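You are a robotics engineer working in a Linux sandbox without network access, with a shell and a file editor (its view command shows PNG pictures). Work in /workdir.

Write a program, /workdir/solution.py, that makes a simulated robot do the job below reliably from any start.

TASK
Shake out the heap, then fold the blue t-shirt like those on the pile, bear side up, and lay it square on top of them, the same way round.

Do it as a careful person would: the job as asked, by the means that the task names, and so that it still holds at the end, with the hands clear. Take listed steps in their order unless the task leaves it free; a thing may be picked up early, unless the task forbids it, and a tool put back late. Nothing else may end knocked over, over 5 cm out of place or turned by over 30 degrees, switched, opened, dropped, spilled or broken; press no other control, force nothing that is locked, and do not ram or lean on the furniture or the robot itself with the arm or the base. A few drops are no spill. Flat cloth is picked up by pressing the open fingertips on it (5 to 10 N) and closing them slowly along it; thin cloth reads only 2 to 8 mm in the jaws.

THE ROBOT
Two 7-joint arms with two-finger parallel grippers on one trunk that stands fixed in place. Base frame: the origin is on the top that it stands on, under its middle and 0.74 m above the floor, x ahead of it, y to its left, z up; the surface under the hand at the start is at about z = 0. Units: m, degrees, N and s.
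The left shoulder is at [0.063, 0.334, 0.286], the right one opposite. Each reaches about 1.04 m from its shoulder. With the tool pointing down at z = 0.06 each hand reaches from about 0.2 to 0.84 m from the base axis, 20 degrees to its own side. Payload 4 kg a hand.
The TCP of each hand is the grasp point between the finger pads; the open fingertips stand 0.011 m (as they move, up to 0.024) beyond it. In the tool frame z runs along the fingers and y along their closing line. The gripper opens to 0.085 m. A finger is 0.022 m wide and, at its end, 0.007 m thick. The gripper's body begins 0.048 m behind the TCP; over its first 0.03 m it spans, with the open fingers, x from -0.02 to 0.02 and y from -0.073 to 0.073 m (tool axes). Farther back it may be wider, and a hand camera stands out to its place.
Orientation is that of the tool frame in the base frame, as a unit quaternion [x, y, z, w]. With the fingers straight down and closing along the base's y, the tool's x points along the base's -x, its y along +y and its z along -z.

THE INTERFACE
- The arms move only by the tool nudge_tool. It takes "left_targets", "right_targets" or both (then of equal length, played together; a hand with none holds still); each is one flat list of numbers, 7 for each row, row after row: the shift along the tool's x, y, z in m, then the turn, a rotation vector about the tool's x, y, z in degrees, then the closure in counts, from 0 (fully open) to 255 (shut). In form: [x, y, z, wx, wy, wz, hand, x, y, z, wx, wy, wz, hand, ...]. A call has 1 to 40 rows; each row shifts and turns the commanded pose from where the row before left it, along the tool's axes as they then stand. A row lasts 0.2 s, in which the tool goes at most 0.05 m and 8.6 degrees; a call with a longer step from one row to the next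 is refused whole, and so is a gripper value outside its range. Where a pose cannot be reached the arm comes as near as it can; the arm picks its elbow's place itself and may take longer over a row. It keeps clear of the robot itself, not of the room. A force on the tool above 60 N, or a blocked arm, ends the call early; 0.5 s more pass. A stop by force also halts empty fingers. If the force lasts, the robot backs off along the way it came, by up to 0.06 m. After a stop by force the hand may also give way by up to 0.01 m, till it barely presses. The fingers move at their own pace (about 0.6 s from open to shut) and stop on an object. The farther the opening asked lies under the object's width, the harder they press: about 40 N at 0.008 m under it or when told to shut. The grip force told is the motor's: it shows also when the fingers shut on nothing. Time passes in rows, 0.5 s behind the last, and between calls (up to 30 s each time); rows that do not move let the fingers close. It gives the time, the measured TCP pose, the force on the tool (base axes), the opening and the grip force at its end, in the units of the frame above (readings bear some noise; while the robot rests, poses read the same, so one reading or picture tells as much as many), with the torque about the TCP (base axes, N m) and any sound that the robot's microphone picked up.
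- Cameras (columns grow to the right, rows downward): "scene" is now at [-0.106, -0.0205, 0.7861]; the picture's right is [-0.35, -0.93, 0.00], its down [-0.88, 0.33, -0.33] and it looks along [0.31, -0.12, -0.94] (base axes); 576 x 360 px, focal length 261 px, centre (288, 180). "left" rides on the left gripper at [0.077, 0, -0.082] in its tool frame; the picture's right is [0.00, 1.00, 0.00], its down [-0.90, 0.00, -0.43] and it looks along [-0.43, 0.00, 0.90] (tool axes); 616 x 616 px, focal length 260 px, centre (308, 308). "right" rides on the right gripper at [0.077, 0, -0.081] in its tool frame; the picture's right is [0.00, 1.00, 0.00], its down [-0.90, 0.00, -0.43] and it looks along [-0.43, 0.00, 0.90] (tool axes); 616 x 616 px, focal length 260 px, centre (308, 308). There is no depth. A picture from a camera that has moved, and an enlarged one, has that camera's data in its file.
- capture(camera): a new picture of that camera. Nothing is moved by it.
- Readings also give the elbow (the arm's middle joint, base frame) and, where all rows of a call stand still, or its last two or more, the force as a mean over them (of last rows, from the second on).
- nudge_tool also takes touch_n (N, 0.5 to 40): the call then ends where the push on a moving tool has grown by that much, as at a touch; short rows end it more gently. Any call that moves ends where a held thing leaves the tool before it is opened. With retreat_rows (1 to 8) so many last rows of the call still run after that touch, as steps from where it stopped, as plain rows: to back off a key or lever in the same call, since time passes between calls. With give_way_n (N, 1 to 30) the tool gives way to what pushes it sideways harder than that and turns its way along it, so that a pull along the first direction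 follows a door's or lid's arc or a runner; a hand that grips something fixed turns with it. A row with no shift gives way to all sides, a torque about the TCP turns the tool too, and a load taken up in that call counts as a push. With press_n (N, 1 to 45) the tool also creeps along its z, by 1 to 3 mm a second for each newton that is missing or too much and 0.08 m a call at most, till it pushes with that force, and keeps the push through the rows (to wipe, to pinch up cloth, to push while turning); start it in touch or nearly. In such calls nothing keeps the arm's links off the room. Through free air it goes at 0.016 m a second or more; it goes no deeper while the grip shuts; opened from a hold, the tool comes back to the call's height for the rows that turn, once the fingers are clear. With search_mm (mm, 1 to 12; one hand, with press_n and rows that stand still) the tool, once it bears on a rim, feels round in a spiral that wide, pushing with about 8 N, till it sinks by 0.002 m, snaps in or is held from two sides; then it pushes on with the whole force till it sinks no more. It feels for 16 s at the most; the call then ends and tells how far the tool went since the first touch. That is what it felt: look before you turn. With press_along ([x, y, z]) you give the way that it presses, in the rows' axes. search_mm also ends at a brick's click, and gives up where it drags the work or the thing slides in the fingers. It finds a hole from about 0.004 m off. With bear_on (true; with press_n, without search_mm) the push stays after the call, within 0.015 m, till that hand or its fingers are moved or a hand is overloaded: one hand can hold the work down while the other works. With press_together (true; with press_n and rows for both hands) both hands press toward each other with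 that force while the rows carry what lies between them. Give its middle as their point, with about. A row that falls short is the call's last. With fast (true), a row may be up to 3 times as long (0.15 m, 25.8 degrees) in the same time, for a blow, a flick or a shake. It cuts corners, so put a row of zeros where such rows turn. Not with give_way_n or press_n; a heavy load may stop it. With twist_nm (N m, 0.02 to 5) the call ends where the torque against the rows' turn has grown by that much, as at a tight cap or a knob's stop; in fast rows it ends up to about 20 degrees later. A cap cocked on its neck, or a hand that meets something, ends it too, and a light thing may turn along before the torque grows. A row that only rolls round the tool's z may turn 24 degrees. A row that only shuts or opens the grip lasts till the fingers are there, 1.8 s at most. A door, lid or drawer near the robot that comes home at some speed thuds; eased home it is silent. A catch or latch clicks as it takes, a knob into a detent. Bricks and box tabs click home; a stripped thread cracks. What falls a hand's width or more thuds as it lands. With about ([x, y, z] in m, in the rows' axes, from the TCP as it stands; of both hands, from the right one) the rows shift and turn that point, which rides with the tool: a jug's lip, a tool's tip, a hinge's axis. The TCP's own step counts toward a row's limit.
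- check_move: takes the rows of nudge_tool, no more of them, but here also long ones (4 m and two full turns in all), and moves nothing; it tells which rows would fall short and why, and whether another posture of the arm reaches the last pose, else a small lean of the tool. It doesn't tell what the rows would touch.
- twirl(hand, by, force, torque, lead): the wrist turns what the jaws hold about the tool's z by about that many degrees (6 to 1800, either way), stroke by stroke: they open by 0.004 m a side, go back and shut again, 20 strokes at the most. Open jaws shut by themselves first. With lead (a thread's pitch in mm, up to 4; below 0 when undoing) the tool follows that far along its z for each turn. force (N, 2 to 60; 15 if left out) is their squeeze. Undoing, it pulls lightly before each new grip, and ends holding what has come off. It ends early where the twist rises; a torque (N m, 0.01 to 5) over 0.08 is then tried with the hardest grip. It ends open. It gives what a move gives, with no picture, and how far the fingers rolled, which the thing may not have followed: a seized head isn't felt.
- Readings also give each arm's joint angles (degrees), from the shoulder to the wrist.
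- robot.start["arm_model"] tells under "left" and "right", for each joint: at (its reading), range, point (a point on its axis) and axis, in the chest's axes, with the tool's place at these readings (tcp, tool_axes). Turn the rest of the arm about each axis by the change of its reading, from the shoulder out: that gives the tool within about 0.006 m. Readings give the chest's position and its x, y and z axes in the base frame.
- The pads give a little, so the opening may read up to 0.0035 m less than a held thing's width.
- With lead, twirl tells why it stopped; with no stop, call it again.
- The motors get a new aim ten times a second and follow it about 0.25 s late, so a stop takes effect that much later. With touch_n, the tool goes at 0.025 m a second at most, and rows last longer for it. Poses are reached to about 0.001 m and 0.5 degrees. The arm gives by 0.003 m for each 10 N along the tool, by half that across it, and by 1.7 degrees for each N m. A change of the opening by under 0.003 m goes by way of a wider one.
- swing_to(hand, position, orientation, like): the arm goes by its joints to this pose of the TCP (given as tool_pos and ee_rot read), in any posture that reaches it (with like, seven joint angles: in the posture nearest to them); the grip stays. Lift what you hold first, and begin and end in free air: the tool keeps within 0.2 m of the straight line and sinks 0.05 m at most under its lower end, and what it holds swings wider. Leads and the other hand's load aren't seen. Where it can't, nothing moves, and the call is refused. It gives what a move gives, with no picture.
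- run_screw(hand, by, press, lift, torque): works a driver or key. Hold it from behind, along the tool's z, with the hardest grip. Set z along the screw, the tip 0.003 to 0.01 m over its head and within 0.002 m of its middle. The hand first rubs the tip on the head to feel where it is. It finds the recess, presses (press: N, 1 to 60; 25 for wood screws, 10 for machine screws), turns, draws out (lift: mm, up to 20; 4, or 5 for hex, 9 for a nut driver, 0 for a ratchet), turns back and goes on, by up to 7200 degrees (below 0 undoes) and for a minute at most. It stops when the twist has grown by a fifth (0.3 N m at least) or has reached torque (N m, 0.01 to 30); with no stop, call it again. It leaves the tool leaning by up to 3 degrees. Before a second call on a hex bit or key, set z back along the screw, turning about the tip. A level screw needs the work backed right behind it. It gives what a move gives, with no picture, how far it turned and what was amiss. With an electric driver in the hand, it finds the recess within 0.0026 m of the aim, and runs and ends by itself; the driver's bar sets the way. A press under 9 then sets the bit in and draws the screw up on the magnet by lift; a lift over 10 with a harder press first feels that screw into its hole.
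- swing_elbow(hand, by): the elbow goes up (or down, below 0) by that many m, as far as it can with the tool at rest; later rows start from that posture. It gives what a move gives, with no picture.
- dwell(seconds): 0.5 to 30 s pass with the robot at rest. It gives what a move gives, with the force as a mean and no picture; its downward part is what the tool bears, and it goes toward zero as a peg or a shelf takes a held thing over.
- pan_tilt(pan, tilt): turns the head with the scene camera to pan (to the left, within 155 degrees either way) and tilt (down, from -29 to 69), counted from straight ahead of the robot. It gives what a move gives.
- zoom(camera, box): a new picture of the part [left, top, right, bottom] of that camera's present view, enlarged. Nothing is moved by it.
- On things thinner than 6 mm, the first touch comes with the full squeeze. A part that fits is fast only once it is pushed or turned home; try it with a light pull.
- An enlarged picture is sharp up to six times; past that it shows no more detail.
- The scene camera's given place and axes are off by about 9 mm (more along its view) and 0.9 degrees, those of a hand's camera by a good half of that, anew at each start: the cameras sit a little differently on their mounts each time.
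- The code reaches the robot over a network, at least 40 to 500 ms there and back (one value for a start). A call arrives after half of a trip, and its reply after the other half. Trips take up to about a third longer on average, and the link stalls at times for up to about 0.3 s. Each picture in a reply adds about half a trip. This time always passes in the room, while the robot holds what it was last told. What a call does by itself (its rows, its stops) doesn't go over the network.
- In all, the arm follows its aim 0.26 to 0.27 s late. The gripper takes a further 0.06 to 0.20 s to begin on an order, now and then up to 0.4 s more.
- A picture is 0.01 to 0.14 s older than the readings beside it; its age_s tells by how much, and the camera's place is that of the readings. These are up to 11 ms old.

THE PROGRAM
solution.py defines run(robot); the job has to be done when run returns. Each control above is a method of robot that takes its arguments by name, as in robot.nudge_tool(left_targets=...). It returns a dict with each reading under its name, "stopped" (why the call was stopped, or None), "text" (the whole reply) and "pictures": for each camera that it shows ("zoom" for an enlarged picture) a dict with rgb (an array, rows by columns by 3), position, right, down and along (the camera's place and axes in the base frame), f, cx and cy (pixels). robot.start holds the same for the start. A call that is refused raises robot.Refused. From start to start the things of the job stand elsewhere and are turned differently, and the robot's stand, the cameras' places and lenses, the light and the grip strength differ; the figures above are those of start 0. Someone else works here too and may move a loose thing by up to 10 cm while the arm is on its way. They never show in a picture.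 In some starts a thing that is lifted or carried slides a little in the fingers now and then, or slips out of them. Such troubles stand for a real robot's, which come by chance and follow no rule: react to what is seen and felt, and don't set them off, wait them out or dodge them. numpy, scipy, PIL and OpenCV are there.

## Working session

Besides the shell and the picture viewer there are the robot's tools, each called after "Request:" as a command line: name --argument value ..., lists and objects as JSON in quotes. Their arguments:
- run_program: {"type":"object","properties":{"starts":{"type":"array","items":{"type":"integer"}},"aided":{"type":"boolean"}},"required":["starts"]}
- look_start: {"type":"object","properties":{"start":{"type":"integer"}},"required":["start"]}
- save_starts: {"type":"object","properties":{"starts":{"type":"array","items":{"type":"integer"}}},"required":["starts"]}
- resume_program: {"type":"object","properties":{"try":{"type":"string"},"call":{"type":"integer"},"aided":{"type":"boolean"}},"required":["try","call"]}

Start 0 reads:
t: 0.0
left_tool_pos: [0.3764, -0.0071, 0.2423]
left_ee_rot: [0.0, 1.0, 0.0, 0.0]
left_ft_force: [1.3, -0.4, 1.2]
left_ft_torque: [0.01, 0.01, 0.02]
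left_gripper_width: 0.0851
left_finger_force: 0.0
left_joint angles: [39.9, 24.5, -10.0, 87.9, 4.5, 68.0, 129.3]
left_elbow: [0.1954, 0.222, 0.6687]
right_tool_pos: [0.3524, -0.5186, 0.2811]
right_ee_rot: [-0.001, 1.0, 0.001, 0.001]
right_ft_force: [-0.3, 0.0, 0.0]
right_ft_torque: [-0.02, 0.02, 0.01]
right_gripper_width: 0.0852
right_finger_force: 0.1
right_joint angles: [-7.9, 7.4, 28.9, 104.4, -3.9, 69.1, -142.0]
right_elbow: [0.1155, -0.347, 0.7003]
chest position: [-0.0001, 0.0001, 0.286]
chest axes: [[1.0, 0.0004, 0.0], [-0.0004, 1.0, 0.0], [0.0, 0.0, 1.0]]
head pan, tilt: [-20.8, 70.6]
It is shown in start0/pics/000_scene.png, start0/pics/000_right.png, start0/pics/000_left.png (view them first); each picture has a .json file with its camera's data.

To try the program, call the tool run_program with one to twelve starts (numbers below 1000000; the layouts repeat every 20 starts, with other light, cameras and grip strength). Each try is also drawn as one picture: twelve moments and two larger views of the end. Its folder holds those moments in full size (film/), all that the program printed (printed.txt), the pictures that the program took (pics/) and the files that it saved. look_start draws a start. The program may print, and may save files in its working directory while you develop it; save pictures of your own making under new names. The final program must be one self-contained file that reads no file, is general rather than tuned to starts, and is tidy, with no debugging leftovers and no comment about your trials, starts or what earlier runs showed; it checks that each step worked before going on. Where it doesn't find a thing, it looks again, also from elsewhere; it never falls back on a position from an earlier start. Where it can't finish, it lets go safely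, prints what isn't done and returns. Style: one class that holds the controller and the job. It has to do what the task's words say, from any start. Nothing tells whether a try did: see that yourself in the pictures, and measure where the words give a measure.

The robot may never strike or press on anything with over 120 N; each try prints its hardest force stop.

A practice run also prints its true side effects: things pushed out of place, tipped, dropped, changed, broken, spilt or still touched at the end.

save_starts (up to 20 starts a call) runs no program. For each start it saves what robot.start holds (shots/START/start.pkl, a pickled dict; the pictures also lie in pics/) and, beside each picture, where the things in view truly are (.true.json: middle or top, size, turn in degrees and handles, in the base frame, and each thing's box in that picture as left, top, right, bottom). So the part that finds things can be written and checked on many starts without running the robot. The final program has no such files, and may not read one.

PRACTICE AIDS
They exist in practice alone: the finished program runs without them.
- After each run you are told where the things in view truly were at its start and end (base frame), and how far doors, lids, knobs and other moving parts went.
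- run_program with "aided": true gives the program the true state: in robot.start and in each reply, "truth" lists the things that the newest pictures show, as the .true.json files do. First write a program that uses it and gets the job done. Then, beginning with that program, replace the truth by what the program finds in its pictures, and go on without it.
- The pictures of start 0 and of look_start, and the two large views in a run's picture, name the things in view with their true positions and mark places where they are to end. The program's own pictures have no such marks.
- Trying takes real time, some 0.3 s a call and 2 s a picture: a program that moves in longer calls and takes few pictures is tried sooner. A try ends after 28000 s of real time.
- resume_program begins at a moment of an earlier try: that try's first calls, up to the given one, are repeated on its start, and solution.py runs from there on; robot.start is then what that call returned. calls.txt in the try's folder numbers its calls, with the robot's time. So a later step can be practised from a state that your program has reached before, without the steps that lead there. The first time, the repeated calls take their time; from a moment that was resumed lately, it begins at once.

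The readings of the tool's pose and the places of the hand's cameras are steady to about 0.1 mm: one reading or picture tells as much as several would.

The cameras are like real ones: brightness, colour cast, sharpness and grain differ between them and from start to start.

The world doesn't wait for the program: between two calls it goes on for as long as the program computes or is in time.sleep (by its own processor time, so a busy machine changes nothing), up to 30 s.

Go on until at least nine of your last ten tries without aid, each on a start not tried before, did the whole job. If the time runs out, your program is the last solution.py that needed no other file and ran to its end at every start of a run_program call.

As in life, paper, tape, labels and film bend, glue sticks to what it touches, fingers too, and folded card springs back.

```bash
cd /workdir; ls -laR . | head -50; cat start0/pics/*.json; nproc; free -g; python3 -c "import numpy, scipy, cv2, PIL; print(numpy.__version__, scipy.__version__, cv2.__version__)"
```

```text
.:
total 16
drwxr-xr-x  4 agent agent 4096 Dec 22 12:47 .
drwxr-xr-x 22 root  root  4096 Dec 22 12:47 ..
drwxr-xr-x  2 agent agent 4096 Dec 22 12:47 pics
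drwxr-xr-x  3 agent agent 4096 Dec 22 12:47 start0

./pics:
total 8
drwxr-xr-x 2 agent agent 4096 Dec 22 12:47 .
drwxr-xr-x 4 agent agent 4096 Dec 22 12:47 ..

./start0:
total 12
drwxr-xr-x 3 agent agent 4096 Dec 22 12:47 .
drwxr-xr-x 4 agent agent 4096 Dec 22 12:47 ..
drwxr-xr-x 2 agent agent 4096 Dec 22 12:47 pics

./start0/pics:
total 1116
drwxr-xr-x 2 agent agent   4096 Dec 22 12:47 .
drwxr-xr-x 3 agent agent   4096 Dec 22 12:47 ..
-rw-r--r-- 1 agent agent    195 Jan  1  1970 000_left.json
-rw-r--r-- 1 agent agent 395428 Jan  1  1970 000_left.png
-rw-r--r-- 1 agent agent    193 Jan  1  1970 000_right.json
-rw-r--r-- 1 agent agent 415667 Jan  1  1970 000_right.png
-rw-r--r-- 1 agent agent    198 Jan  1  1970 000_scene.json
-rw-r--r-- 1 agent agent 304566 Jan  1  1970 000_scene.png
{"position": [0.2983, -0.0072, 0.3243], "right": [-0.0008, 1.0, -0.0005], "down": [0.9028, 0.0009, 0.4302], "along": [0.4302, -0.0, -0.9028], "f": 259.6, "cx": 308.0, "cy": 308.0, "age_s": 0.022}{"position": [0.2754, -0.52, 0.3614], "right": [-0.0019, 1.0, 0.001], "down": [0.9017, 0.0013, 0.4323], "along": [0.4323, 0.0018, -0.9017], "f": 259.6, "cx": 308.0, "cy": 308.0, "age_s": 0.043}{"position": [-0.106, -0.0205, 0.7861], "right": [-0.355, -0.9349, 0.0], "down": [-0.8816, 0.3347, -0.3327], "along": [0.3111, -0.1181, -0.943], "f": 260.7, "cx": 288.0, "cy": 180.0, "age_s": 0.025}2
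               total        used        free      shared  buff/cache   available
Mem:               3           0           3           0           0           3
Swap:              0           0           0
2.3.5 1.16.1 4.12.0
```

View /workdir/start0/pics/000_scene.png

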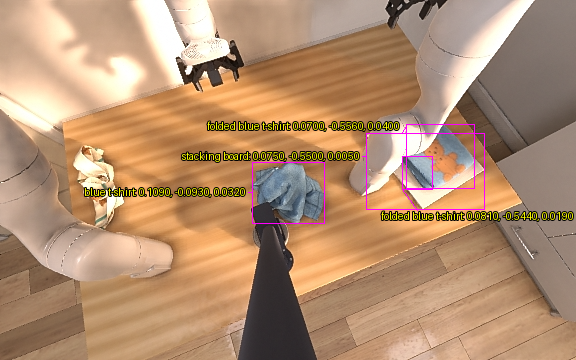

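View /workdir/start0/pics/000_right.png

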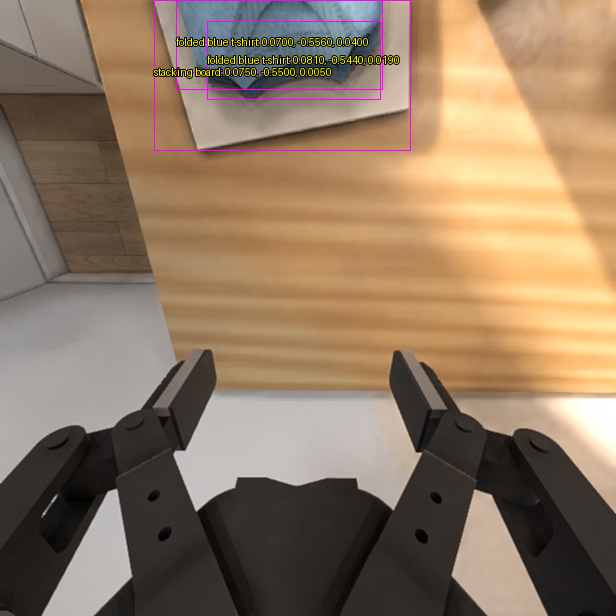

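View /workdir/start0/pics/000_left.png

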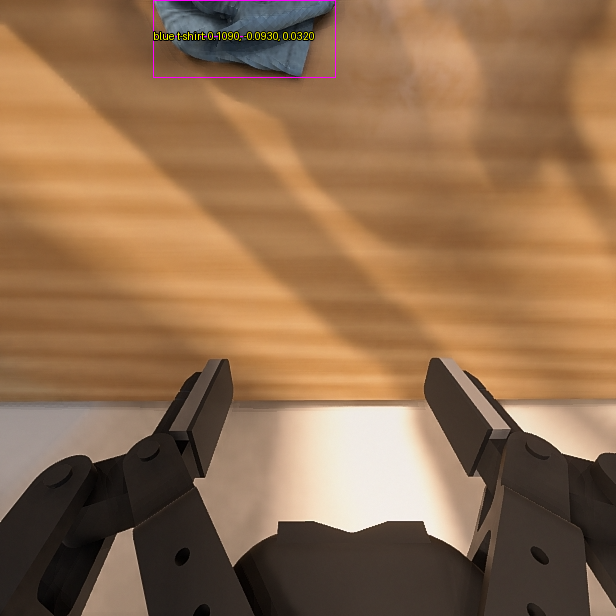

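Request:
save_starts --starts '[0,1,2,3,4,5,6,7,8,9,10,11,12,13,14,15,16,17,18,19]'

```text
shots/0: start.pkl, pics/000_scene.true.json, pics/000_right.true.json, pics/000_left.true.json
shots/1: start.pkl, pics/000_scene.true.json, pics/000_right.true.json, pics/000_left.true.json
shots/2: start.pkl, pics/000_scene.true.json, pics/000_right.true.json, pics/000_left.true.json
shots/3: start.pkl, pics/000_scene.true.json, pics/000_right.true.json, pics/000_left.true.json
shots/4: start.pkl, pics/000_scene.true.json, pics/000_right.true.json, pics/000_left.true.json
shots/5: start.pkl, pics/000_scene.true.json, pics/000_right.true.json, pics/000_left.true.json
shots/6: start.pkl, pics/000_scene.true.json, pics/000_right.true.json, pics/000_left.true.json
shots/7: start.pkl, pics/000_scene.true.json, pics/000_right.true.json, pics/000_left.true.json
shots/8: start.pkl, pics/000_scene.true.json, pics/000_right.true.json, pics/000_left.true.json
shots/9: start.pkl, pics/000_scene.true.json, pics/000_right.true.json, pics/000_left.true.json
shots/10: start.pkl, pics/000_scene.true.json, pics/000_right.true.json, pics/000_left.true.json
shots/11: start.pkl, pics/000_scene.true.json, pics/000_right.true.json, pics/000_left.true.json
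shots/12: start.pkl, pics/000_scene.true.json, pics/000_right.true.json, pics/000_left.true.json
shots/13: start.pkl, pics/000_scene.true.json, pics/000_right.true.json, pics/000_left.true.json
shots/14: start.pkl, pics/000_scene.true.json, pics/000_right.true.json, pics/000_left.true.json
shots/15: start.pkl, pics/000_scene.true.json, pics/000_right.true.json, pics/000_left.true.json
shots/16: start.pkl, pics/000_scene.true.json, pics/000_right.true.json, pics/000_left.true.json
shots/17: start.pkl, pics/000_scene.true.json, pics/000_right.true.json, pics/000_left.true.json
shots/18: start.pkl, pics/000_scene.true.json, pics/000_right.true.json, pics/000_left.true.json
shots/19: start.pkl, pics/000_scene.true.json, pics/000_right.true.json, pics/000_left.true.json
```

Request:
look_start --start 1

```text
t: 0.0
left_tool_pos: [0.376, -0.0007, 0.2423]
left_ee_rot: [0.0, 1.0, 0.0, 0.0]
left_ft_force: [0.5, -0.6, 0.3]
left_ft_torque: [0.0, 0.03, 0.01]
left_gripper_width: 0.0851
left_finger_force: 0.1
left_joint angles: [64.2, 24.4, 26.6, 89.8, -11.4, 68.5, 144.5]
left_elbow: [0.1421, 0.1728, 0.6707]
right_tool_pos: [0.227, -0.2999, 0.3063]
right_ee_rot: [0.0, 1.0, 0.0, 0.0]
right_ft_force: [-0.4, -0.1, -0.5]
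right_ft_torque: [-0.02, 0.02, 0.04]
right_gripper_width: 0.0852
right_finger_force: 0.0
right_joint angles: [70.0, -27.8, 33.3, 122.4, 15.0, 81.7, 137.9]
right_elbow: [-0.0022, -0.5131, 0.6607]
chest position: [0.0001, -0.0001, 0.2855]
chest axes: [[1.0, 0.0004, 0.0], [-0.0004, 1.0, 0.0], [0.0, 0.0, 1.0]]
head pan, tilt: [-61.0, 68.8]
pictures: runs/002_start1/pics/000_scene.png, runs/002_start1/pics/000_right.png, runs/002_start1/pics/000_left.png
```

```bash
cd /workdir; ls shots/0 shots/0/pics; cat shots/0/pics/000_scene.true.json; echo; python3 -c "
import pickle
d=pickle.load(open('shots/0/start.pkl','rb'))
for k,v in d.items():
    if k!='pictures': print(k, v)
print({k:{a:(b if a!='rgb' else b.shape) for a,b in v.items()} for k,v in d['pictures'].items()})
"
python3 -c "
import cv2, numpy as np
ims=[cv2.imread(f'shots/{i}/pics/000_scene.png') for i in range(20)]
for i,im in enumerate(ims): cv2.putText(im,str(i),(5,25),0,0.9,(0,0,255),2)
for k in range(2):
    s=ims[k*10:k*10+10]+[np.zeros_like(ims[0])]*2
    cv2.imwrite(f'pics/all{k}.png',np.vstack([np.hstack(s[r*3:r*3+3]) for r in range(4)]))
"; pip list 2>/dev/null; which gcc g++ cc clang
```

```text
shots/0:
pics
start.pkl

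shots/0/pics:
000_left.json
000_left.png
000_left.true.json
000_right.json
000_right.png
000_right.true.json
000_scene.json
000_scene.png
000_scene.true.json
{"time_s": 0.0, "things": [{"name": "blue t-shirt", "centre": [0.109, -0.093, 0.032], "corners": [[-0.008, -0.141, 0.008], [0.065, -0.191, 0.002], [0.209, -0.022, 0.004], [0.16, 0.008, 0.004]], "top_z": 0.111, "own_corners": [[0.105, -0.014, 0.001], [0.114, -0.086, 0.001], [0.011, -0.142, 0.001], [0.186, -0.038, 0.001]], "lies_open": 0.2, "neck": [0.087, -0.177, 0.005], "box": [252, 162, 324, 223]}, {"name": "folded blue t-shirt", "centre": [0.07, -0.556, 0.04], "size": [0.189, 0.229, 0.021], "yaw": -79.0, "tilt": 0, "foot_top_z": [0.03, 0.051], "box": [406, 124, 474, 188]}, {"name": "folded blue t-shirt", "centre": [0.081, -0.544, 0.019], "size": [0.189, 0.229, 0.021], "yaw": -82.0, "tilt": 0, "foot_top_z": [0.007, 0.031], "box": [402, 156, 432, 189]}, {"name": "stacking board", "centre": [0.075, -0.55, 0.005], "size": [0.25, 0.29, 0.009], "yaw": -81.0, "tilt": 0, "foot_top_z": [0.0, 0.009], "box": [366, 133, 484, 209]}]}
stopped None
text t: 0.0
left_tool_pos: [0.3764, -0.0071, 0.2423]
left_ee_rot: [0.0, 1.0, 0.0, 0.0]
left_ft_force: [1.3, -0.4, 1.2]
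left_ft_torque: [0.01, 0.01, 0.02]
left_gripper_width: 0.0851
left_finger_force: 0.0
left_joint angles: [39.9, 24.5, -10.0, 87.9, 4.5, 68.0, 129.3]
left_elbow: [0.1954, 0.222, 0.6687]
right_tool_pos: [0.3524, -0.5186, 0.2811]
right_ee_rot: [-0.001, 1.0, 0.001, 0.001]
right_ft_force: [-0.3, 0.0, 0.0]
right_ft_torque: [-0.02, 0.02, 0.01]
right_gripper_width: 0.0852
right_finger_force: 0.1
right_joint angles: [-7.9, 7.4, 28.9, 104.4, -3.9, 69.1, -142.0]
right_elbow: [0.1155, -0.347, 0.7003]
chest position: [-0.0001, 0.0001, 0.286]
chest axes: [[1.0, 0.0004, 0.0], [-0.0004, 1.0, 0.0], [0.0, 0.0, 1.0]]
head pan, tilt: [-20.8, 70.6]
t 0.0
left_tool_pos [0.3764, -0.0071, 0.2423]
left_ee_rot [0.0, 1.0, 0.0, 0.0]
left_ft_force [1.3, -0.4, 1.2]
left_ft_torque [0.01, 0.01, 0.02]
left_gripper_width 0.0851
left_finger_force 0.0
left_joint angles [39.9, 24.5, -10.0, 87.9, 4.5, 68.0, 129.3]
left_elbow [0.1954, 0.222, 0.6687]
right_tool_pos [0.3524, -0.5186, 0.2811]
right_ee_rot [-0.001, 1.0, 0.001, 0.001]
right_ft_force [-0.3, 0.0, 0.0]
right_ft_torque [-0.02, 0.02, 0.01]
right_gripper_width 0.0852
right_finger_force 0.1
right_joint angles [-7.9, 7.4, 28.9, 104.4, -3.9, 69.1, -142.0]
right_elbow [0.1155, -0.347, 0.7003]
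chest position [-0.0001, 0.0001, 0.286]
chest axes [[1.0, 0.0004, 0.0], [-0.0004, 1.0, 0.0], [0.0, 0.0, 1.0]]
head pan, tilt [-20.8, 70.6]
arm_model {'left': {'at': [39.95, 24.52, -9.99, 87.86, 4.45, 68.0, 129.26], 'range': [[-175.0, 175.0], [-126.0, 126.0], [-175.0, 175.0], [2.0, 145.0], [-175.0, 175.0], [-117.0, 117.0], [-175.0, 175.0]], 'point': [[0.06, 0.33, -0.1283], [0.0635, 0.3341, 0.0], [0.1345, 0.283, 0.1914], [0.1966, 0.2227, 0.3833], [0.3142, 0.069, 0.3057], [0.3762, -0.0072, 0.2661], [0.3761, -0.0073, 0.0986]], 'axis': [[0.0, 0.0, -1.0], [0.6421, 0.7666, 0.0], [0.3181, -0.2664, 0.9098], [0.7533, 0.6537, -0.072], [0.5871, -0.7177, -0.3744], [0.774, 0.6331, 0.0], [0.0001, -0.0001, -1.0]], 'slides': [False, False, False, False, False, False, False], 'tcp': [0.3761, -0.0073, -0.0434], 'tool_axes': [[-1.0, -0.0004, -0.0001], [-0.0004, 1.0, -0.0001], [0.0001, -0.0001, -1.0]]}, 'right': {'at': [-7.88, 7.36, 28.89, 104.37, -3.94, 69.13, -141.95], 'range': [[-175.0, 175.0], [-126.0, 126.0], [-175.0, 175.0], [2.0, 145.0], [-175.0, 175.0], [-117.0, 117.0], [-175.0, 175.0]], 'point': [[0.06, -0.33, -0.1283], [0.0593, -0.3353, 0.0], [0.0851, -0.3453, 0.2087], [0.1156, -0.3439, 0.4169], [0.2731, -0.4586, 0.3426], [0.3513, -0.5193, 0.305], [0.3519, -0.519, 0.1375]], 'axis': [[0.0, 0.0, 1.0], [0.137, 0.9906, 0.0], [-0.1269, 0.0176, -0.9918], [0.5947, 0.8016, -0.0619], [-0.7375, 0.5745, 0.3549], [0.6153, 0.7883, 0.0024], [-0.0026, -0.001, 1.0]], 'slides': [False, False, False, False, False, False, False], 'tcp': [0.3522, -0.5188, -0.0045], 'tool_axes': [[-1.0, -0.0013, -0.0026], [-0.0013, 1.0, 0.001], [0.0026, 0.001, -1.0]]}}
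{'scene': {'position': array([-0.106 , -0.0205,  0.7861]), 'right': array([-0.355 , -0.9349,  0.    ]), 'down': array([-0.8816,  0.3347, -0.3327]), 'along': array([ 0.3111, -0.1181, -0.943 ]), 'f': 260.7, 'cx': 288.0, 'cy': 180.0, 'age_s': 0.025, 'rgb': (360, 576, 3)}, 'right': {'position': array([ 0.2754, -0.52  ,  0.3614]), 'right': array([-0.0019,  1.    ,  0.001 ]), 'down': array([0.9017, 0.0013, 0.4323]), 'along': array([ 0.4323,  0.0018, -0.9017]), 'f': 259.6, 'cx': 308.0, 'cy': 308.0, 'age_s': 0.043, 'rgb': (616, 616, 3)}, 'left': {'position': array([ 0.2983, -0.0072,  0.3243]), 'right': array([-8.e-04,  1.e+00, -5.e-04]), 'down': array([9.028e-01, 9.000e-04, 4.302e-01]), 'along': array([ 0.4302, -0.    , -0.9028]), 'f': 259.6, 'cx': 308.0, 'cy': 308.0, 'age_s': 0.022, 'rgb': (616, 616, 3)}}which: no gcc in (/usr/local/sbin:/usr/local/bin:/usr/sbin:/usr/bin:/sbin:/bin)
which: no g++ in (/usr/local/sbin:/usr/local/bin:/usr/sbin:/usr/bin:/sbin:/bin)
which: no cc in (/usr/local/sbin:/usr/local/bin:/usr/sbin:/usr/bin:/sbin:/bin)
which: no clang in (/usr/local/sbin:/usr/local/bin:/usr/sbin:/usr/bin:/sbin:/bin)
```

View /workdir/pics/all0.png

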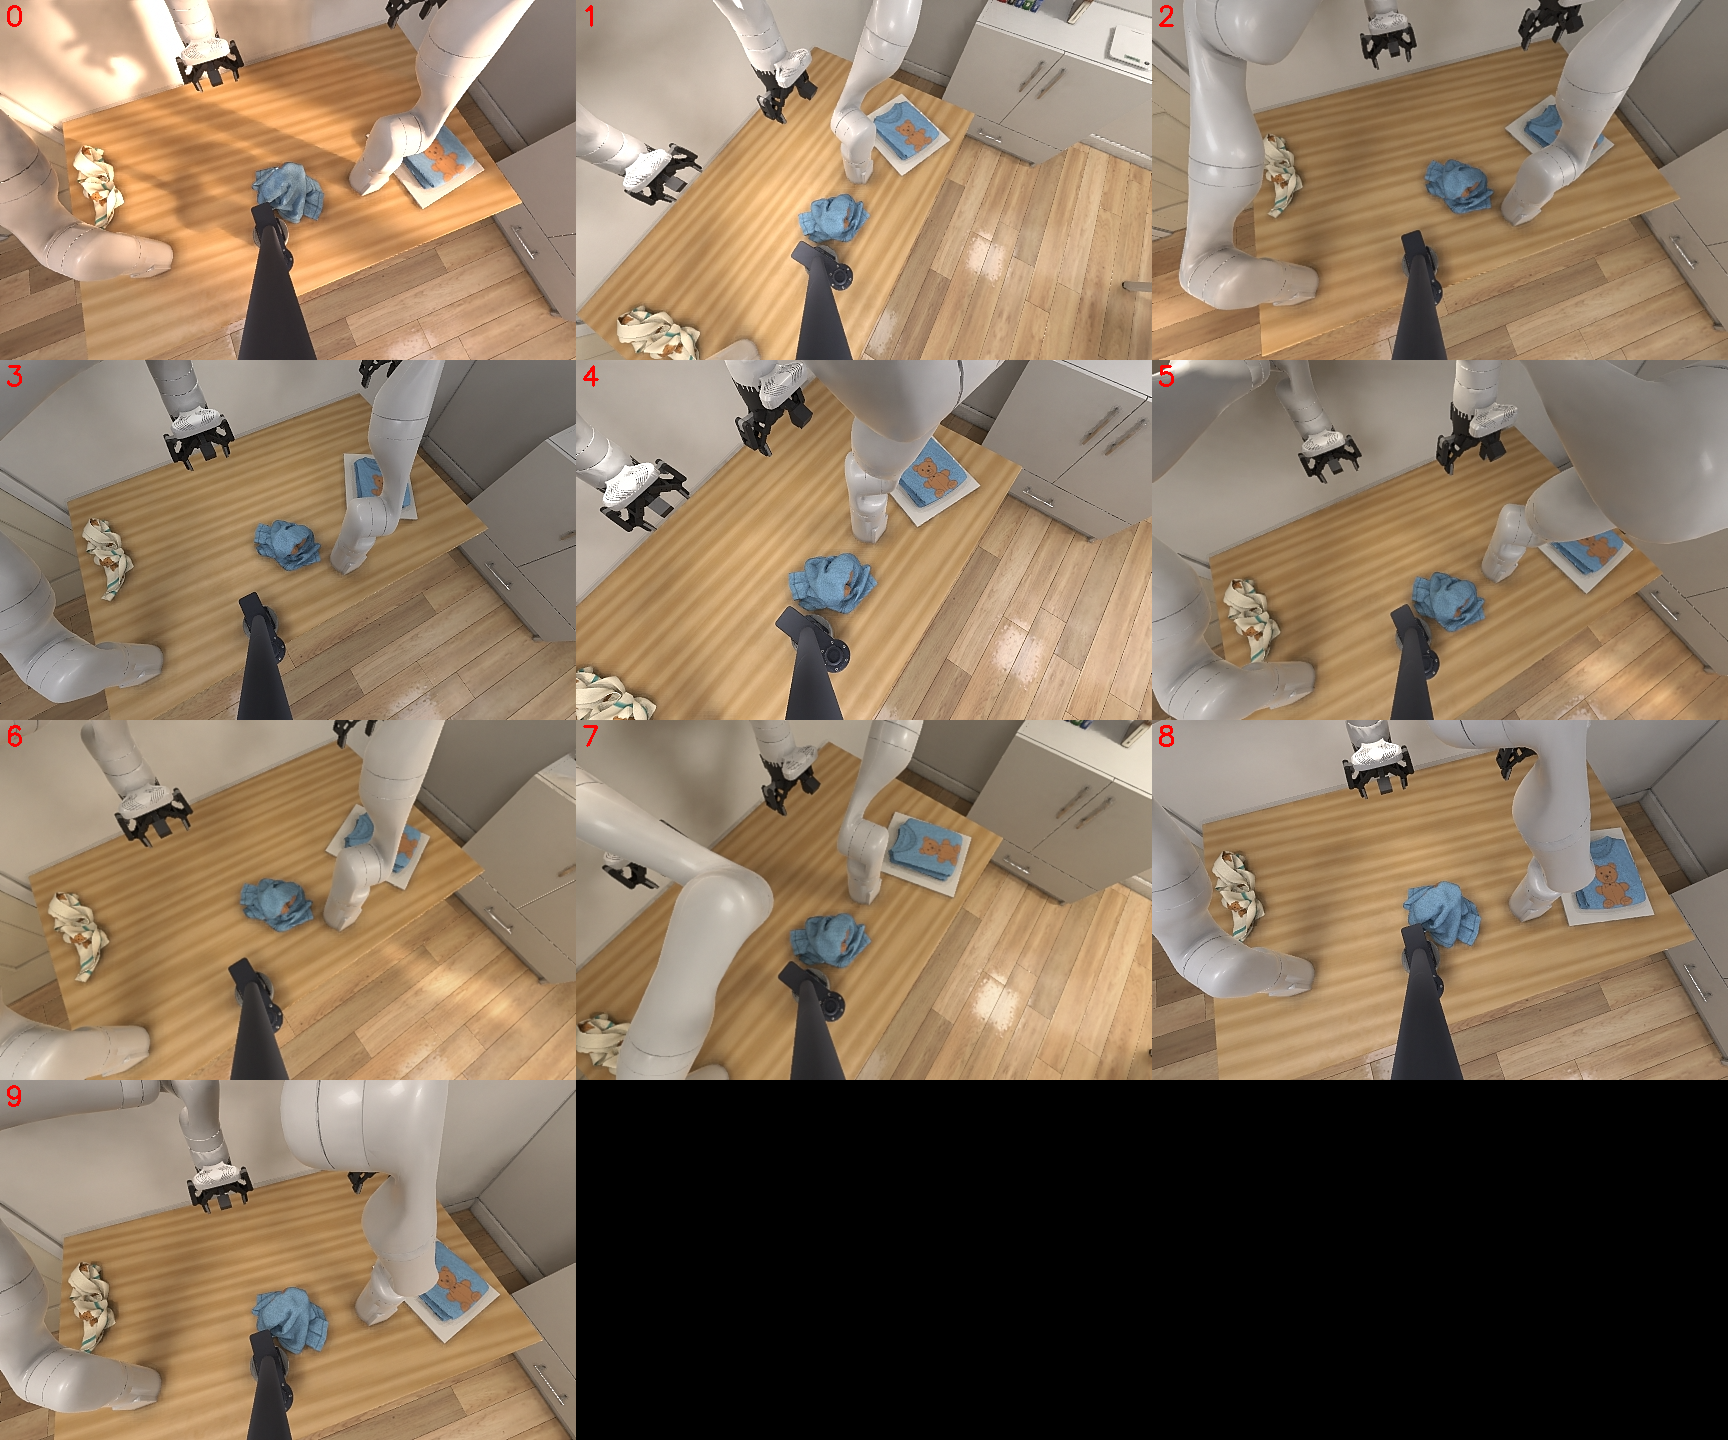

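View /workdir/pics/all1.png

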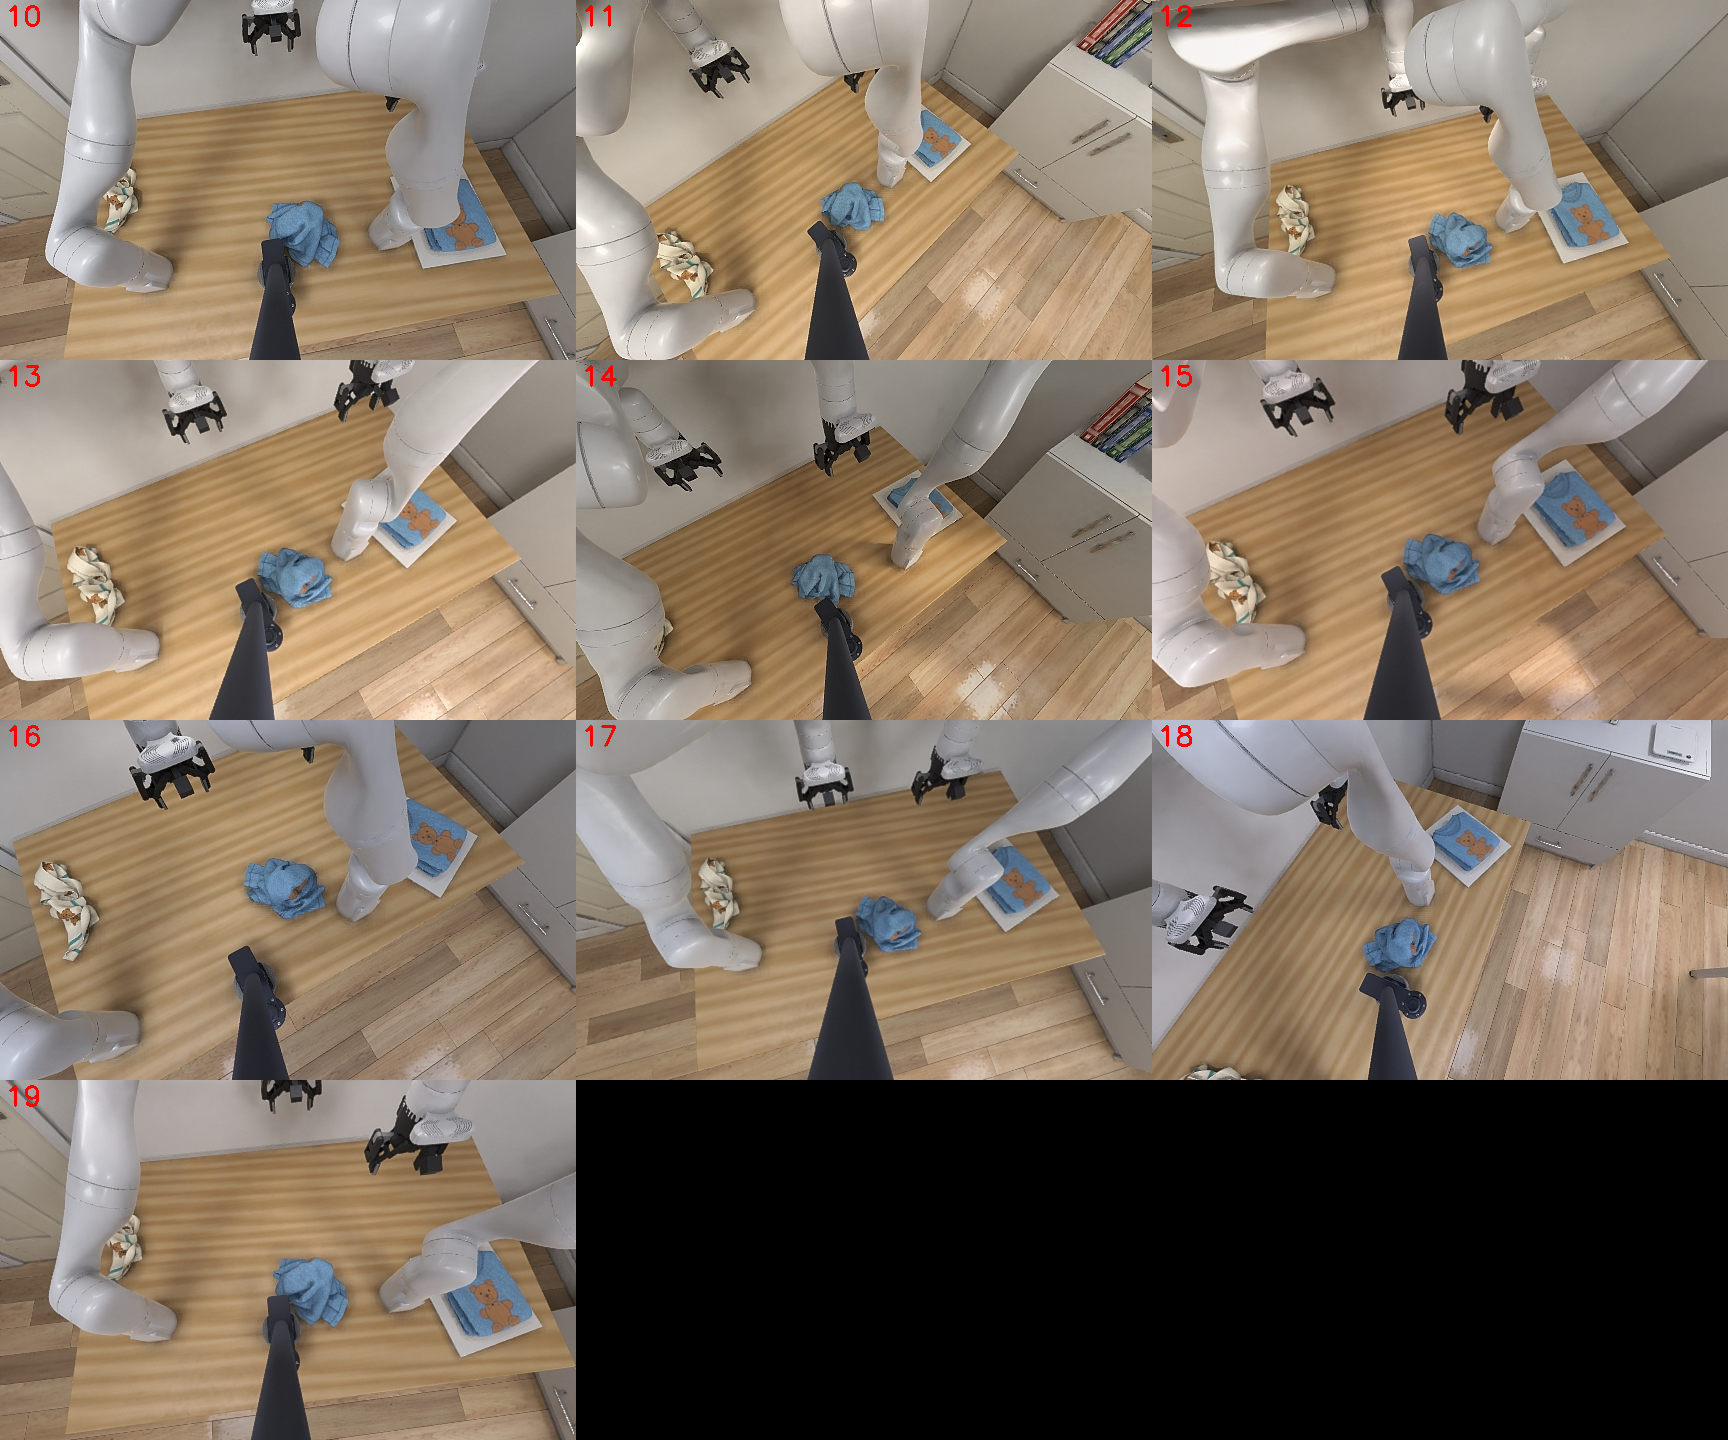

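```bash
cd /workdir; python3 -c "
import json,pickle
for i in range(20):
    t=json.load(open(f'shots/{i}/pics/000_scene.true.json'))
    d=pickle.load(open(f'shots/{i}/start.pkl','rb'))
    print(i, d['left_tool_pos'], d['right_tool_pos'], d['left_joint angles'], d['right_joint angles'], d['pictures']['scene']['f'],d['pictures']['left']['f'],d['pictures']['scene']['position'], d['head pan, tilt'])
    for th in t['things']:
        if th['name']=='blue t-shirt': print('   ',{k:v for k,v in th.items() if k not in('box','name','corners')})
        else: print('   ',th['name'],th['centre'],th.get('size'),th.get('yaw'))
"
```

```text
0 [0.3764, -0.0071, 0.2423] [0.3524, -0.5186, 0.2811] [39.9, 24.5, -10.0, 87.9, 4.5, 68.0, 129.3] [-7.9, 7.4, 28.9, 104.4, -3.9, 69.1, -142.0] 260.7 259.6 [-0.106  -0.0205  0.7861] [-20.8, 70.6]
    {'centre': [0.109, -0.093, 0.032], 'top_z': 0.111, 'own_corners': [[0.105, -0.014, 0.001], [0.114, -0.086, 0.001], [0.011, -0.142, 0.001], [0.186, -0.038, 0.001]], 'lies_open': 0.2, 'neck': [0.087, -0.177, 0.005]}
    folded blue t-shirt [0.07, -0.556, 0.04] [0.189, 0.229, 0.021] -79.0
    folded blue t-shirt [0.081, -0.544, 0.019] [0.189, 0.229, 0.021] -82.0
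    stacking board [0.075, -0.55, 0.005] [0.25, 0.29, 0.009] -81.0
1 [0.376, -0.0007, 0.2423] [0.227, -0.2999, 0.3063] [64.2, 24.4, 26.6, 89.8, -11.4, 68.5, 144.5] [70.0, -27.8, 33.3, 122.4, 15.0, 81.7, 137.9] 226.4 259.6 [-0.1307 -0.0531  0.788 ] [-61.0, 68.8]
    {'centre': [0.041, -0.137, 0.032], 'top_z': 0.111, 'own_corners': [[0.046, -0.216, 0.001], [0.036, -0.144, 0.001], [0.139, -0.088, 0.001], [-0.036, -0.192, 0.001]], 'lies_open': 0.21, 'neck': [0.063, -0.053, 0.005]}
    folded blue t-shirt [-0.011, -0.568, 0.04] [0.189, 0.229, 0.021] -112.0
2 [0.5348, -0.0976, 0.2424] [0.4005, -0.4822, 0.3053] [41.7, 50.5, -0.5, 39.9, 0.4, 89.6, 137.9] [9.9, 10.8, 41.5, 97.2, -7.5, 74.8, -146.9] 260.6 259.6 [-0.0982 -0.0212  0.7916] [-18.9, 65.6]
    {'centre': [0.191, -0.187, 0.032], 'top_z': 0.111, 'own_corners': [[0.195, -0.266, 0.001], [0.186, -0.194, 0.001], [0.289, -0.138, 0.001], [0.114, -0.242, 0.001]], 'lies_open': 0.21, 'neck': [0.213, -0.103, 0.005]}
    folded blue t-shirt [0.253, -0.599, 0.04] [0.189, 0.229, 0.021] -69.0
    folded blue t-shirt [0.261, -0.591, 0.019] [0.189, 0.229, 0.021] -72.0
    stacking board [0.256, -0.593, 0.005] [0.25, 0.29, 0.009] -71.0
3 [0.3714, -0.0609, 0.3101] [0.4294, -0.6178, 0.3064] [53.9, 26.5, 4.3, 71.4, -1.9, 82.2, 130.2] [-22.0, 22.9, 24.5, 79.2, -9.5, 79.9, -133.5] 253.2 259.6 [-0.1019 -0.0308  0.7919] [-27.9, 65.3]
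    {'centre': [0.191, -0.187, 0.032], 'top_z': 0.111, 'own_corners': [[0.195, -0.266, 0.001], [0.186, -0.194, 0.001], [0.289, -0.138, 0.001], [0.114, -0.242, 0.001]], 'lies_open': 0.21, 'neck': [0.213, -0.103, 0.005]}
    folded blue t-shirt [0.246, -0.612, 0.04] [0.189, 0.229, 0.021] -119.0
    folded blue t-shirt [0.255, -0.608, 0.019] [0.189, 0.229, 0.021] -122.0
    stacking board [0.253, -0.61, 0.005] [0.25, 0.29, 0.009] -121.0
4 [0.3745, -0.0339, 0.2425] [0.2464, -0.2841, 0.3162] [54.8, 26.3, 9.0, 84.5, -4.2, 69.5, 134.7] [-48.9, -22.9, -37.8, 116.9, -14.0, 81.9, -164.6] 285.9 259.6 [-0.1251 -0.0496  0.7881] [-54.9, 68.8]
    {'centre': [0.041, -0.137, 0.032], 'top_z': 0.111, 'own_corners': [[0.046, -0.216, 0.001], [0.036, -0.144, 0.001], [0.139, -0.088, 0.001], [-0.036, -0.192, 0.001]], 'lies_open': 0.21, 'neck': [0.063, -0.053, 0.005]}
5 [0.4592, -0.0247, 0.2423] [0.236, -0.2932, 0.3465] [51.2, 33.7, 17.3, 72.9, -9.8, 74.9, 145.9] [-40.1, -22.9, -29.3, 113.0, -11.0, 87.2, -166.7] 245.9 259.6 [-0.1021 -0.0322  0.7923] [-29.1, 64.9]
    {'centre': [0.041, -0.137, 0.032], 'top_z': 0.111, 'own_corners': [[0.046, -0.216, 0.001], [0.036, -0.144, 0.001], [0.139, -0.088, 0.001], [-0.036, -0.192, 0.001]], 'lies_open': 0.21, 'neck': [0.063, -0.053, 0.005]}
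6 [0.3759, -0.0126, 0.2767] [0.3676, -0.5534, 0.3177] [45.6, 23.1, -2.4, 83.0, 1.0, 73.9, 131.9] [-16.1, 10.2, 24.3, 93.9, -4.3, 76.8, -138.9] 270.1 259.6 [-0.1053 -0.0353  0.7914] [-32.8, 65.7]
    {'centre': [0.191, -0.187, 0.032], 'top_z': 0.111, 'own_corners': [[0.196, -0.266, 0.001], [0.186, -0.194, 0.001], [0.289, -0.137, 0.001], [0.114, -0.242, 0.001]], 'lies_open': 0.21, 'neck': [0.213, -0.103, 0.005]}
    folded blue t-shirt [0.194, -0.617, 0.04] [0.189, 0.229, 0.021] -63.0
    folded blue t-shirt [0.201, -0.613, 0.019] [0.189, 0.229, 0.021] -66.0
    stacking board [0.197, -0.611, 0.005] [0.25, 0.29, 0.009] -64.0
    guest towel [0.447, 0.349, 0.023] None None
7 [0.3752, -0.0265, 0.2677] [0.3002, -0.3485, 0.2422] [-94.5, -63.1, -71.2, 80.9, -64.6, 110.8, -175.3] [100.8, -42.3, 61.9, 125.2, 37.1, 80.3, 126.2] 261.1 259.6 [-0.1247 -0.0492  0.788 ] [-54.3, 68.8]
    {'centre': [0.041, -0.137, 0.032], 'top_z': 0.111, 'own_corners': [[0.046, -0.216, 0.001], [0.036, -0.144, 0.001], [0.139, -0.088, 0.001], [-0.036, -0.192, 0.001]], 'lies_open': 0.21, 'neck': [0.063, -0.053, 0.005]}
    folded blue t-shirt [-0.027, -0.576, 0.04] [0.189, 0.229, 0.021] -75.0
    folded blue t-shirt [-0.017, -0.563, 0.019] [0.189, 0.229, 0.021] -78.0
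8 [0.3746, -0.0334, 0.2423] [0.299, -0.3492, 0.277] [47.0, 26.5, -3.1, 84.2, 1.5, 69.3, 129.8] [-100.3, -28.3, -61.3, 117.5, -25.2, 78.3, -132.4] 288.8 259.6 [-0.1066 -0.017   0.7851] [-17.6, 71.7]
    {'centre': [0.109, -0.093, 0.032], 'top_z': 0.111, 'own_corners': [[0.105, -0.014, 0.001], [0.114, -0.086, 0.001], [0.011, -0.142, 0.001], [0.186, -0.038, 0.001]], 'lies_open': 0.2, 'neck': [0.087, -0.177, 0.005]}
    folded blue t-shirt [0.077, -0.575, 0.04] [0.189, 0.229, 0.021] -99.0
    folded blue t-shirt [0.087, -0.578, 0.019] [0.189, 0.229, 0.021] -101.0
    stacking board [0.083, -0.571, 0.005] [0.25, 0.29, 0.009] -100.0
9 [0.3761, -0.0132, 0.2424] [0.2779, -0.3662, 0.2904] [32.7, 26.4, -22.0, 86.7, 10.3, 68.9, 123.6] [-95.4, -26.4, -53.8, 117.8, -21.4, 79.3, -131.1] 274.2 259.6 [-0.0938 -0.0218  0.7952] [-18.2, 62.5]
    {'centre': [0.109, -0.093, 0.032], 'top_z': 0.111, 'own_corners': [[0.105, -0.014, 0.001], [0.114, -0.086, 0.001], [0.011, -0.142, 0.001], [0.186, -0.038, 0.001]], 'lies_open': 0.2, 'neck': [0.087, -0.177, 0.005]}
    folded blue t-shirt [0.072, -0.561, 0.04] [0.189, 0.229, 0.021] -73.0
    folded blue t-shirt [0.082, -0.55, 0.019] [0.189, 0.229, 0.021] -75.0
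    stacking board [0.076, -0.555, 0.005] [0.25, 0.29, 0.009] -74.0
10 [0.5371, -0.0813, 0.2942] [0.2798, -0.3647, 0.31] [36.5, 50.2, -16.0, 32.4, 12.3, 98.3, 134.9] [-96.6, -28.0, -52.2, 114.5, -21.9, 83.9, -129.7] 270.5 259.6 [-0.0936 -0.0105  0.7932] [-8.9, 64.2]
    {'centre': [0.109, -0.093, 0.032], 'top_z': 0.111, 'own_corners': [[0.105, -0.014, 0.001], [0.114, -0.086, 0.001], [0.011, -0.142, 0.001], [0.186, -0.038, 0.001]], 'lies_open': 0.2, 'neck': [0.087, -0.177, 0.005]}
    folded blue t-shirt [0.082, -0.535, 0.04] [0.189, 0.229, 0.021] -90.0
    folded blue t-shirt [0.092, -0.532, 0.019] [0.189, 0.229, 0.021] -93.0
    stacking board [0.088, -0.53, 0.005] [0.25, 0.29, 0.009] -91.0
11 [0.5364, -0.0868, 0.2651] [0.2498, -0.3859, 0.2995] [42.3, 49.2, 4.1, 38.2, -3.1, 92.7, 140.2] [-82.2, -22.2, -41.5, 119.0, -14.8, 78.4, -134.1] 217.2 259.6 [-0.1151 -0.0406  0.7881] [-42.2, 68.8]
    {'centre': [0.059, -0.143, 0.032], 'top_z': 0.111, 'own_corners': [[0.055, -0.064, 0.001], [0.064, -0.136, 0.001], [-0.039, -0.192, 0.001], [0.136, -0.088, 0.001]], 'lies_open': 0.2, 'neck': [0.037, -0.227, 0.005]}
    folded blue t-shirt [0.067, -0.559, 0.04] [0.189, 0.229, 0.021] -89.0
    folded blue t-shirt [0.077, -0.555, 0.019] [0.189, 0.229, 0.021] -91.0
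    stacking board [0.072, -0.555, 0.005] [0.25, 0.29, 0.009] -90.0
12 [0.4512, -0.0885, 0.2422] [0.3042, -0.3452, 0.2801] [23.9, 49.3, -56.3, 61.0, 39.2, 87.0, 109.4] [-102.5, -30.9, -61.4, 116.5, -27.2, 80.6, -130.2] 223.5 259.6 [-0.0956 -0.0212  0.7936] [-18.2, 63.8]
    {'centre': [0.041, -0.137, 0.032], 'top_z': 0.111, 'own_corners': [[0.045, -0.216, 0.001], [0.036, -0.144, 0.001], [0.139, -0.088, 0.001], [-0.036, -0.192, 0.001]], 'lies_open': 0.21, 'neck': [0.063, -0.053, 0.005]}
13 [0.4544, -0.0721, 0.2422] [0.3005, -0.4527, 0.2791] [22.7, 46.7, -52.2, 63.7, 35.3, 84.5, 111.9] [-30.4, -2.9, -2.9, 114.8, -0.2, 68.1, -152.5] 262.8 259.6 [-0.1064 -0.0283  0.7881] [-27.8, 68.8]
    {'centre': [0.041, -0.137, 0.032], 'top_z': 0.111, 'own_corners': [[0.045, -0.216, 0.001], [0.036, -0.144, 0.001], [0.139, -0.088, 0.001], [-0.036, -0.192, 0.001]], 'lies_open': 0.21, 'neck': [0.063, -0.053, 0.005]}
    folded blue t-shirt [0.074, -0.551, 0.04] [0.189, 0.229, 0.021] -76.0
    folded blue t-shirt [0.084, -0.539, 0.019] [0.189, 0.229, 0.021] -78.0
    stacking board [0.078, -0.546, 0.005] [0.25, 0.29, 0.009] -77.0
14 [0.5363, 0.0878, 0.2677] [0.2822, -0.2487, 0.337] [54.7, 39.6, 55.3, 70.4, 148.3, -85.2, -3.6] [83.0, -18.5, 45.2, 111.0, 13.1, 82.5, 138.9] 223.9 259.6 [-0.1063 -0.0398  0.7928] [-36.5, 64.5]
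    {'centre': [0.159, -0.043, 0.032], 'top_z': 0.111, 'own_corners': [[0.155, 0.036, 0.001], [0.164, -0.036, 0.001], [0.061, -0.092, 0.001], [0.236, 0.012, 0.001]], 'lies_open': 0.2, 'neck': [0.137, -0.127, 0.005]}
    folded blue t-shirt [0.194, -0.525, 0.04] [0.189, 0.229, 0.021] -91.0
    folded blue t-shirt [0.204, -0.523, 0.019] [0.189, 0.229, 0.021] -94.0
    stacking board [0.199, -0.52, 0.005] [0.25, 0.29, 0.009] -93.0
15 [0.4599, -0.004, 0.2426] [0.2069, -0.3141, 0.3284] [64.4, 35.9, 44.2, 76.6, 155.2, -77.2, -20.4] [70.7, -32.6, 29.3, 120.2, 15.3, 89.0, 134.3] 266.9 259.6 [-0.1105 -0.0291  0.7859] [-30.4, 70.8]
    {'centre': [0.041, -0.137, 0.032], 'top_z': 0.111, 'own_corners': [[0.046, -0.216, 0.001], [0.036, -0.144, 0.001], [0.139, -0.088, 0.001], [-0.036, -0.192, 0.001]], 'lies_open': 0.21, 'neck': [0.063, -0.053, 0.005]}
    folded blue t-shirt [-0.007, -0.575, 0.04] [0.189, 0.229, 0.021] -87.0
16 [0.3723, -0.0537, 0.2803] [0.2976, -0.3506, 0.3244] [53.7, 26.6, 4.8, 76.7, -2.2, 76.8, 131.1] [-96.2, -27.5, -55.5, 110.4, -22.4, 86.3, -134.5] 298.2 259.6 [-0.107  -0.0292  0.788 ] [-28.8, 68.8]
    {'centre': [0.191, -0.187, 0.032], 'top_z': 0.111, 'own_corners': [[0.196, -0.266, 0.001], [0.186, -0.194, 0.001], [0.289, -0.137, 0.001], [0.114, -0.242, 0.001]], 'lies_open': 0.21, 'neck': [0.213, -0.103, 0.005]}
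    folded blue t-shirt [0.135, -0.613, 0.04] [0.189, 0.229, 0.021] -65.0
    folded blue t-shirt [0.142, -0.607, 0.019] [0.189, 0.229, 0.021] -68.0
    stacking board [0.138, -0.607, 0.005] [0.25, 0.29, 0.009] -66.0
17 [0.3745, -0.0353, 0.2423] [0.3179, -0.3321, 0.2424] [61.3, 26.9, 18.8, 84.6, -8.9, 70.0, 138.7] [105.8, -40.7, 66.2, 123.1, 37.4, 78.8, 125.6] 239.3 259.6 [-0.1058 -0.0141  0.7851] [-14.6, 71.7]
    {'centre': [0.041, -0.137, 0.032], 'top_z': 0.111, 'own_corners': [[0.046, -0.216, 0.001], [0.036, -0.144, 0.001], [0.139, -0.088, 0.001], [-0.036, -0.192, 0.001]], 'lies_open': 0.21, 'neck': [0.063, -0.053, 0.005]}
    folded blue t-shirt [0.091, -0.591, 0.04] [0.189, 0.229, 0.021] -72.0
    folded blue t-shirt [0.1, -0.58, 0.019] [0.189, 0.229, 0.021] -74.0
    stacking board [0.094, -0.585, 0.005] [0.25, 0.29, 0.009] -73.0
18 [0.3761, -0.0037, 0.2426] [0.2672, -0.3739, 0.2894] [66.5, 25.0, 29.9, 89.5, -13.0, 69.0, 145.7] [-83.1, -20.8, -47.8, 119.0, -15.7, 75.9, -138.8] 231.8 259.6 [-0.1373 -0.0561  0.7881] [-67.9, 68.8]
    {'centre': [0.041, -0.137, 0.032], 'top_z': 0.111, 'own_corners': [[0.045, -0.216, 0.001], [0.036, -0.144, 0.001], [0.139, -0.088, 0.001], [-0.036, -0.192, 0.001]], 'lies_open': 0.21, 'neck': [0.063, -0.053, 0.005]}
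    folded blue t-shirt [-0.012, -0.594, 0.04] [0.189, 0.229, 0.021] -111.0
    folded blue t-shirt [-0.003, -0.59, 0.019] [0.189, 0.229, 0.021] -114.0
19 [0.5363, -0.0898, 0.2426] [0.2611, -0.2709, 0.3157] [35.7, 50.7, -17.4, 41.1, 13.4, 89.4, 132.8] [68.2, -19.3, 35.8, 117.1, 11.4, 79.0, 143.9] 281.5 259.6 [-0.0992 -0.0068  0.7885] [-6.4, 68.4]
    {'centre': [0.109, -0.093, 0.032], 'top_z': 0.111, 'own_corners': [[0.105, -0.014, 0.001], [0.114, -0.086, 0.001], [0.011, -0.142, 0.001], [0.186, -0.038, 0.001]], 'lies_open': 0.2, 'neck': [0.087, -0.177, 0.005]}
```

```bash
cd /workdir; mkdir -p dev; cat > dev/util.py <<'E'
import numpy as np, cv2, json, pickle
def project(p, P):
    d=np.asarray(P,float)-np.asarray(p['position'])
    z=d@np.asarray(p['along'])
    return np.stack([p['cx']+p['f']*(d@np.asarray(p['right']))/z, p['cy']+p['f']*(d@np.asarray(p['down']))/z],-1), z
def back(p,uv,z=0):
    uv=np.asarray(uv,float)
    r=((uv[...,0:1]-p['cx'])/p['f'])*np.asarray(p['right'])+((uv[...,1:2]-p['cy'])/p['f'])*np.asarray(p['down'])+np.asarray(p['along'])
    return np.asarray(p['position'])+r*((z-p['position'][2])/r[...,2:3])
def top(p,z=0,x0=-0.4,x1=0.9,y0=-0.9,y1=0.7,res=0.003,grid=True):
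    xs=np.arange(x1,x0,-res); ys=np.arange(y1,y0,-res)
    X,Y=np.meshgrid(xs,ys,indexing='ij')
    uv,d=project(p,np.stack([X,Y,X*0+z],-1))
    uv[d<=0]=-10
    im=cv2.remap(p['rgb'],(uv[...,0]-.5).astype('f4'),(uv[...,1]-.5).astype('f4'),cv2.INTER_LINEAR)[...,::-1].copy()
    if grid:
        for x in np.arange(np.ceil(x0*10),x1*10)/10:
            r=int((x1-x)/res); cv2.putText(im,'%.1f'%x,(0,r+4),0,0.35,(0,255,255),1)
            for y in np.arange(np.ceil(y0*10),y1*10)/10:
                c=int((y1-y)/res); cv2.circle(im,(c,r),1,(0,0,255),-1)
        for y in np.arange(np.ceil(y0*10),y1*10)/10:
            c=int((y1-y)/res); cv2.putText(im,'%.1f'%y,(c-12,10),0,0.3,(0,255,255),1)
    return im
def load(path):
    p=json.load(open(path.replace('.png','.json')))
    p['rgb']=cv2.imread(path)[...,::-1].copy()
    for k in ('position','right','down','along'): p[k]=np.array(p[k])
    return p
def sheet(ims,n,path):
    h=max(i.shape[0] for i in ims); w=max(i.shape[1] for i in ims)
    ims=[cv2.copyMakeBorder(i,0,h-i.shape[0],0,w-i.shape[1],0) for i in ims]
    while len(ims)%n: ims.append(np.zeros_like(ims[0]))
    cv2.imwrite(path,np.vstack([np.hstack(ims[r:r+n]) for r in range(0,len(ims),n)]))
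E
cd dev; python3 -c "
from util import *
ims=[]
for i in [0,1,2,11,14,13]:
    im=top(load(f'../shots/{i}/pics/000_scene.png')); cv2.putText(im,str(i),(30,45),0,0.9,(0,0,255),2); ims.append(im)
sheet(ims,3,'../pics/top.png')
"
```

```text
(no output)
```

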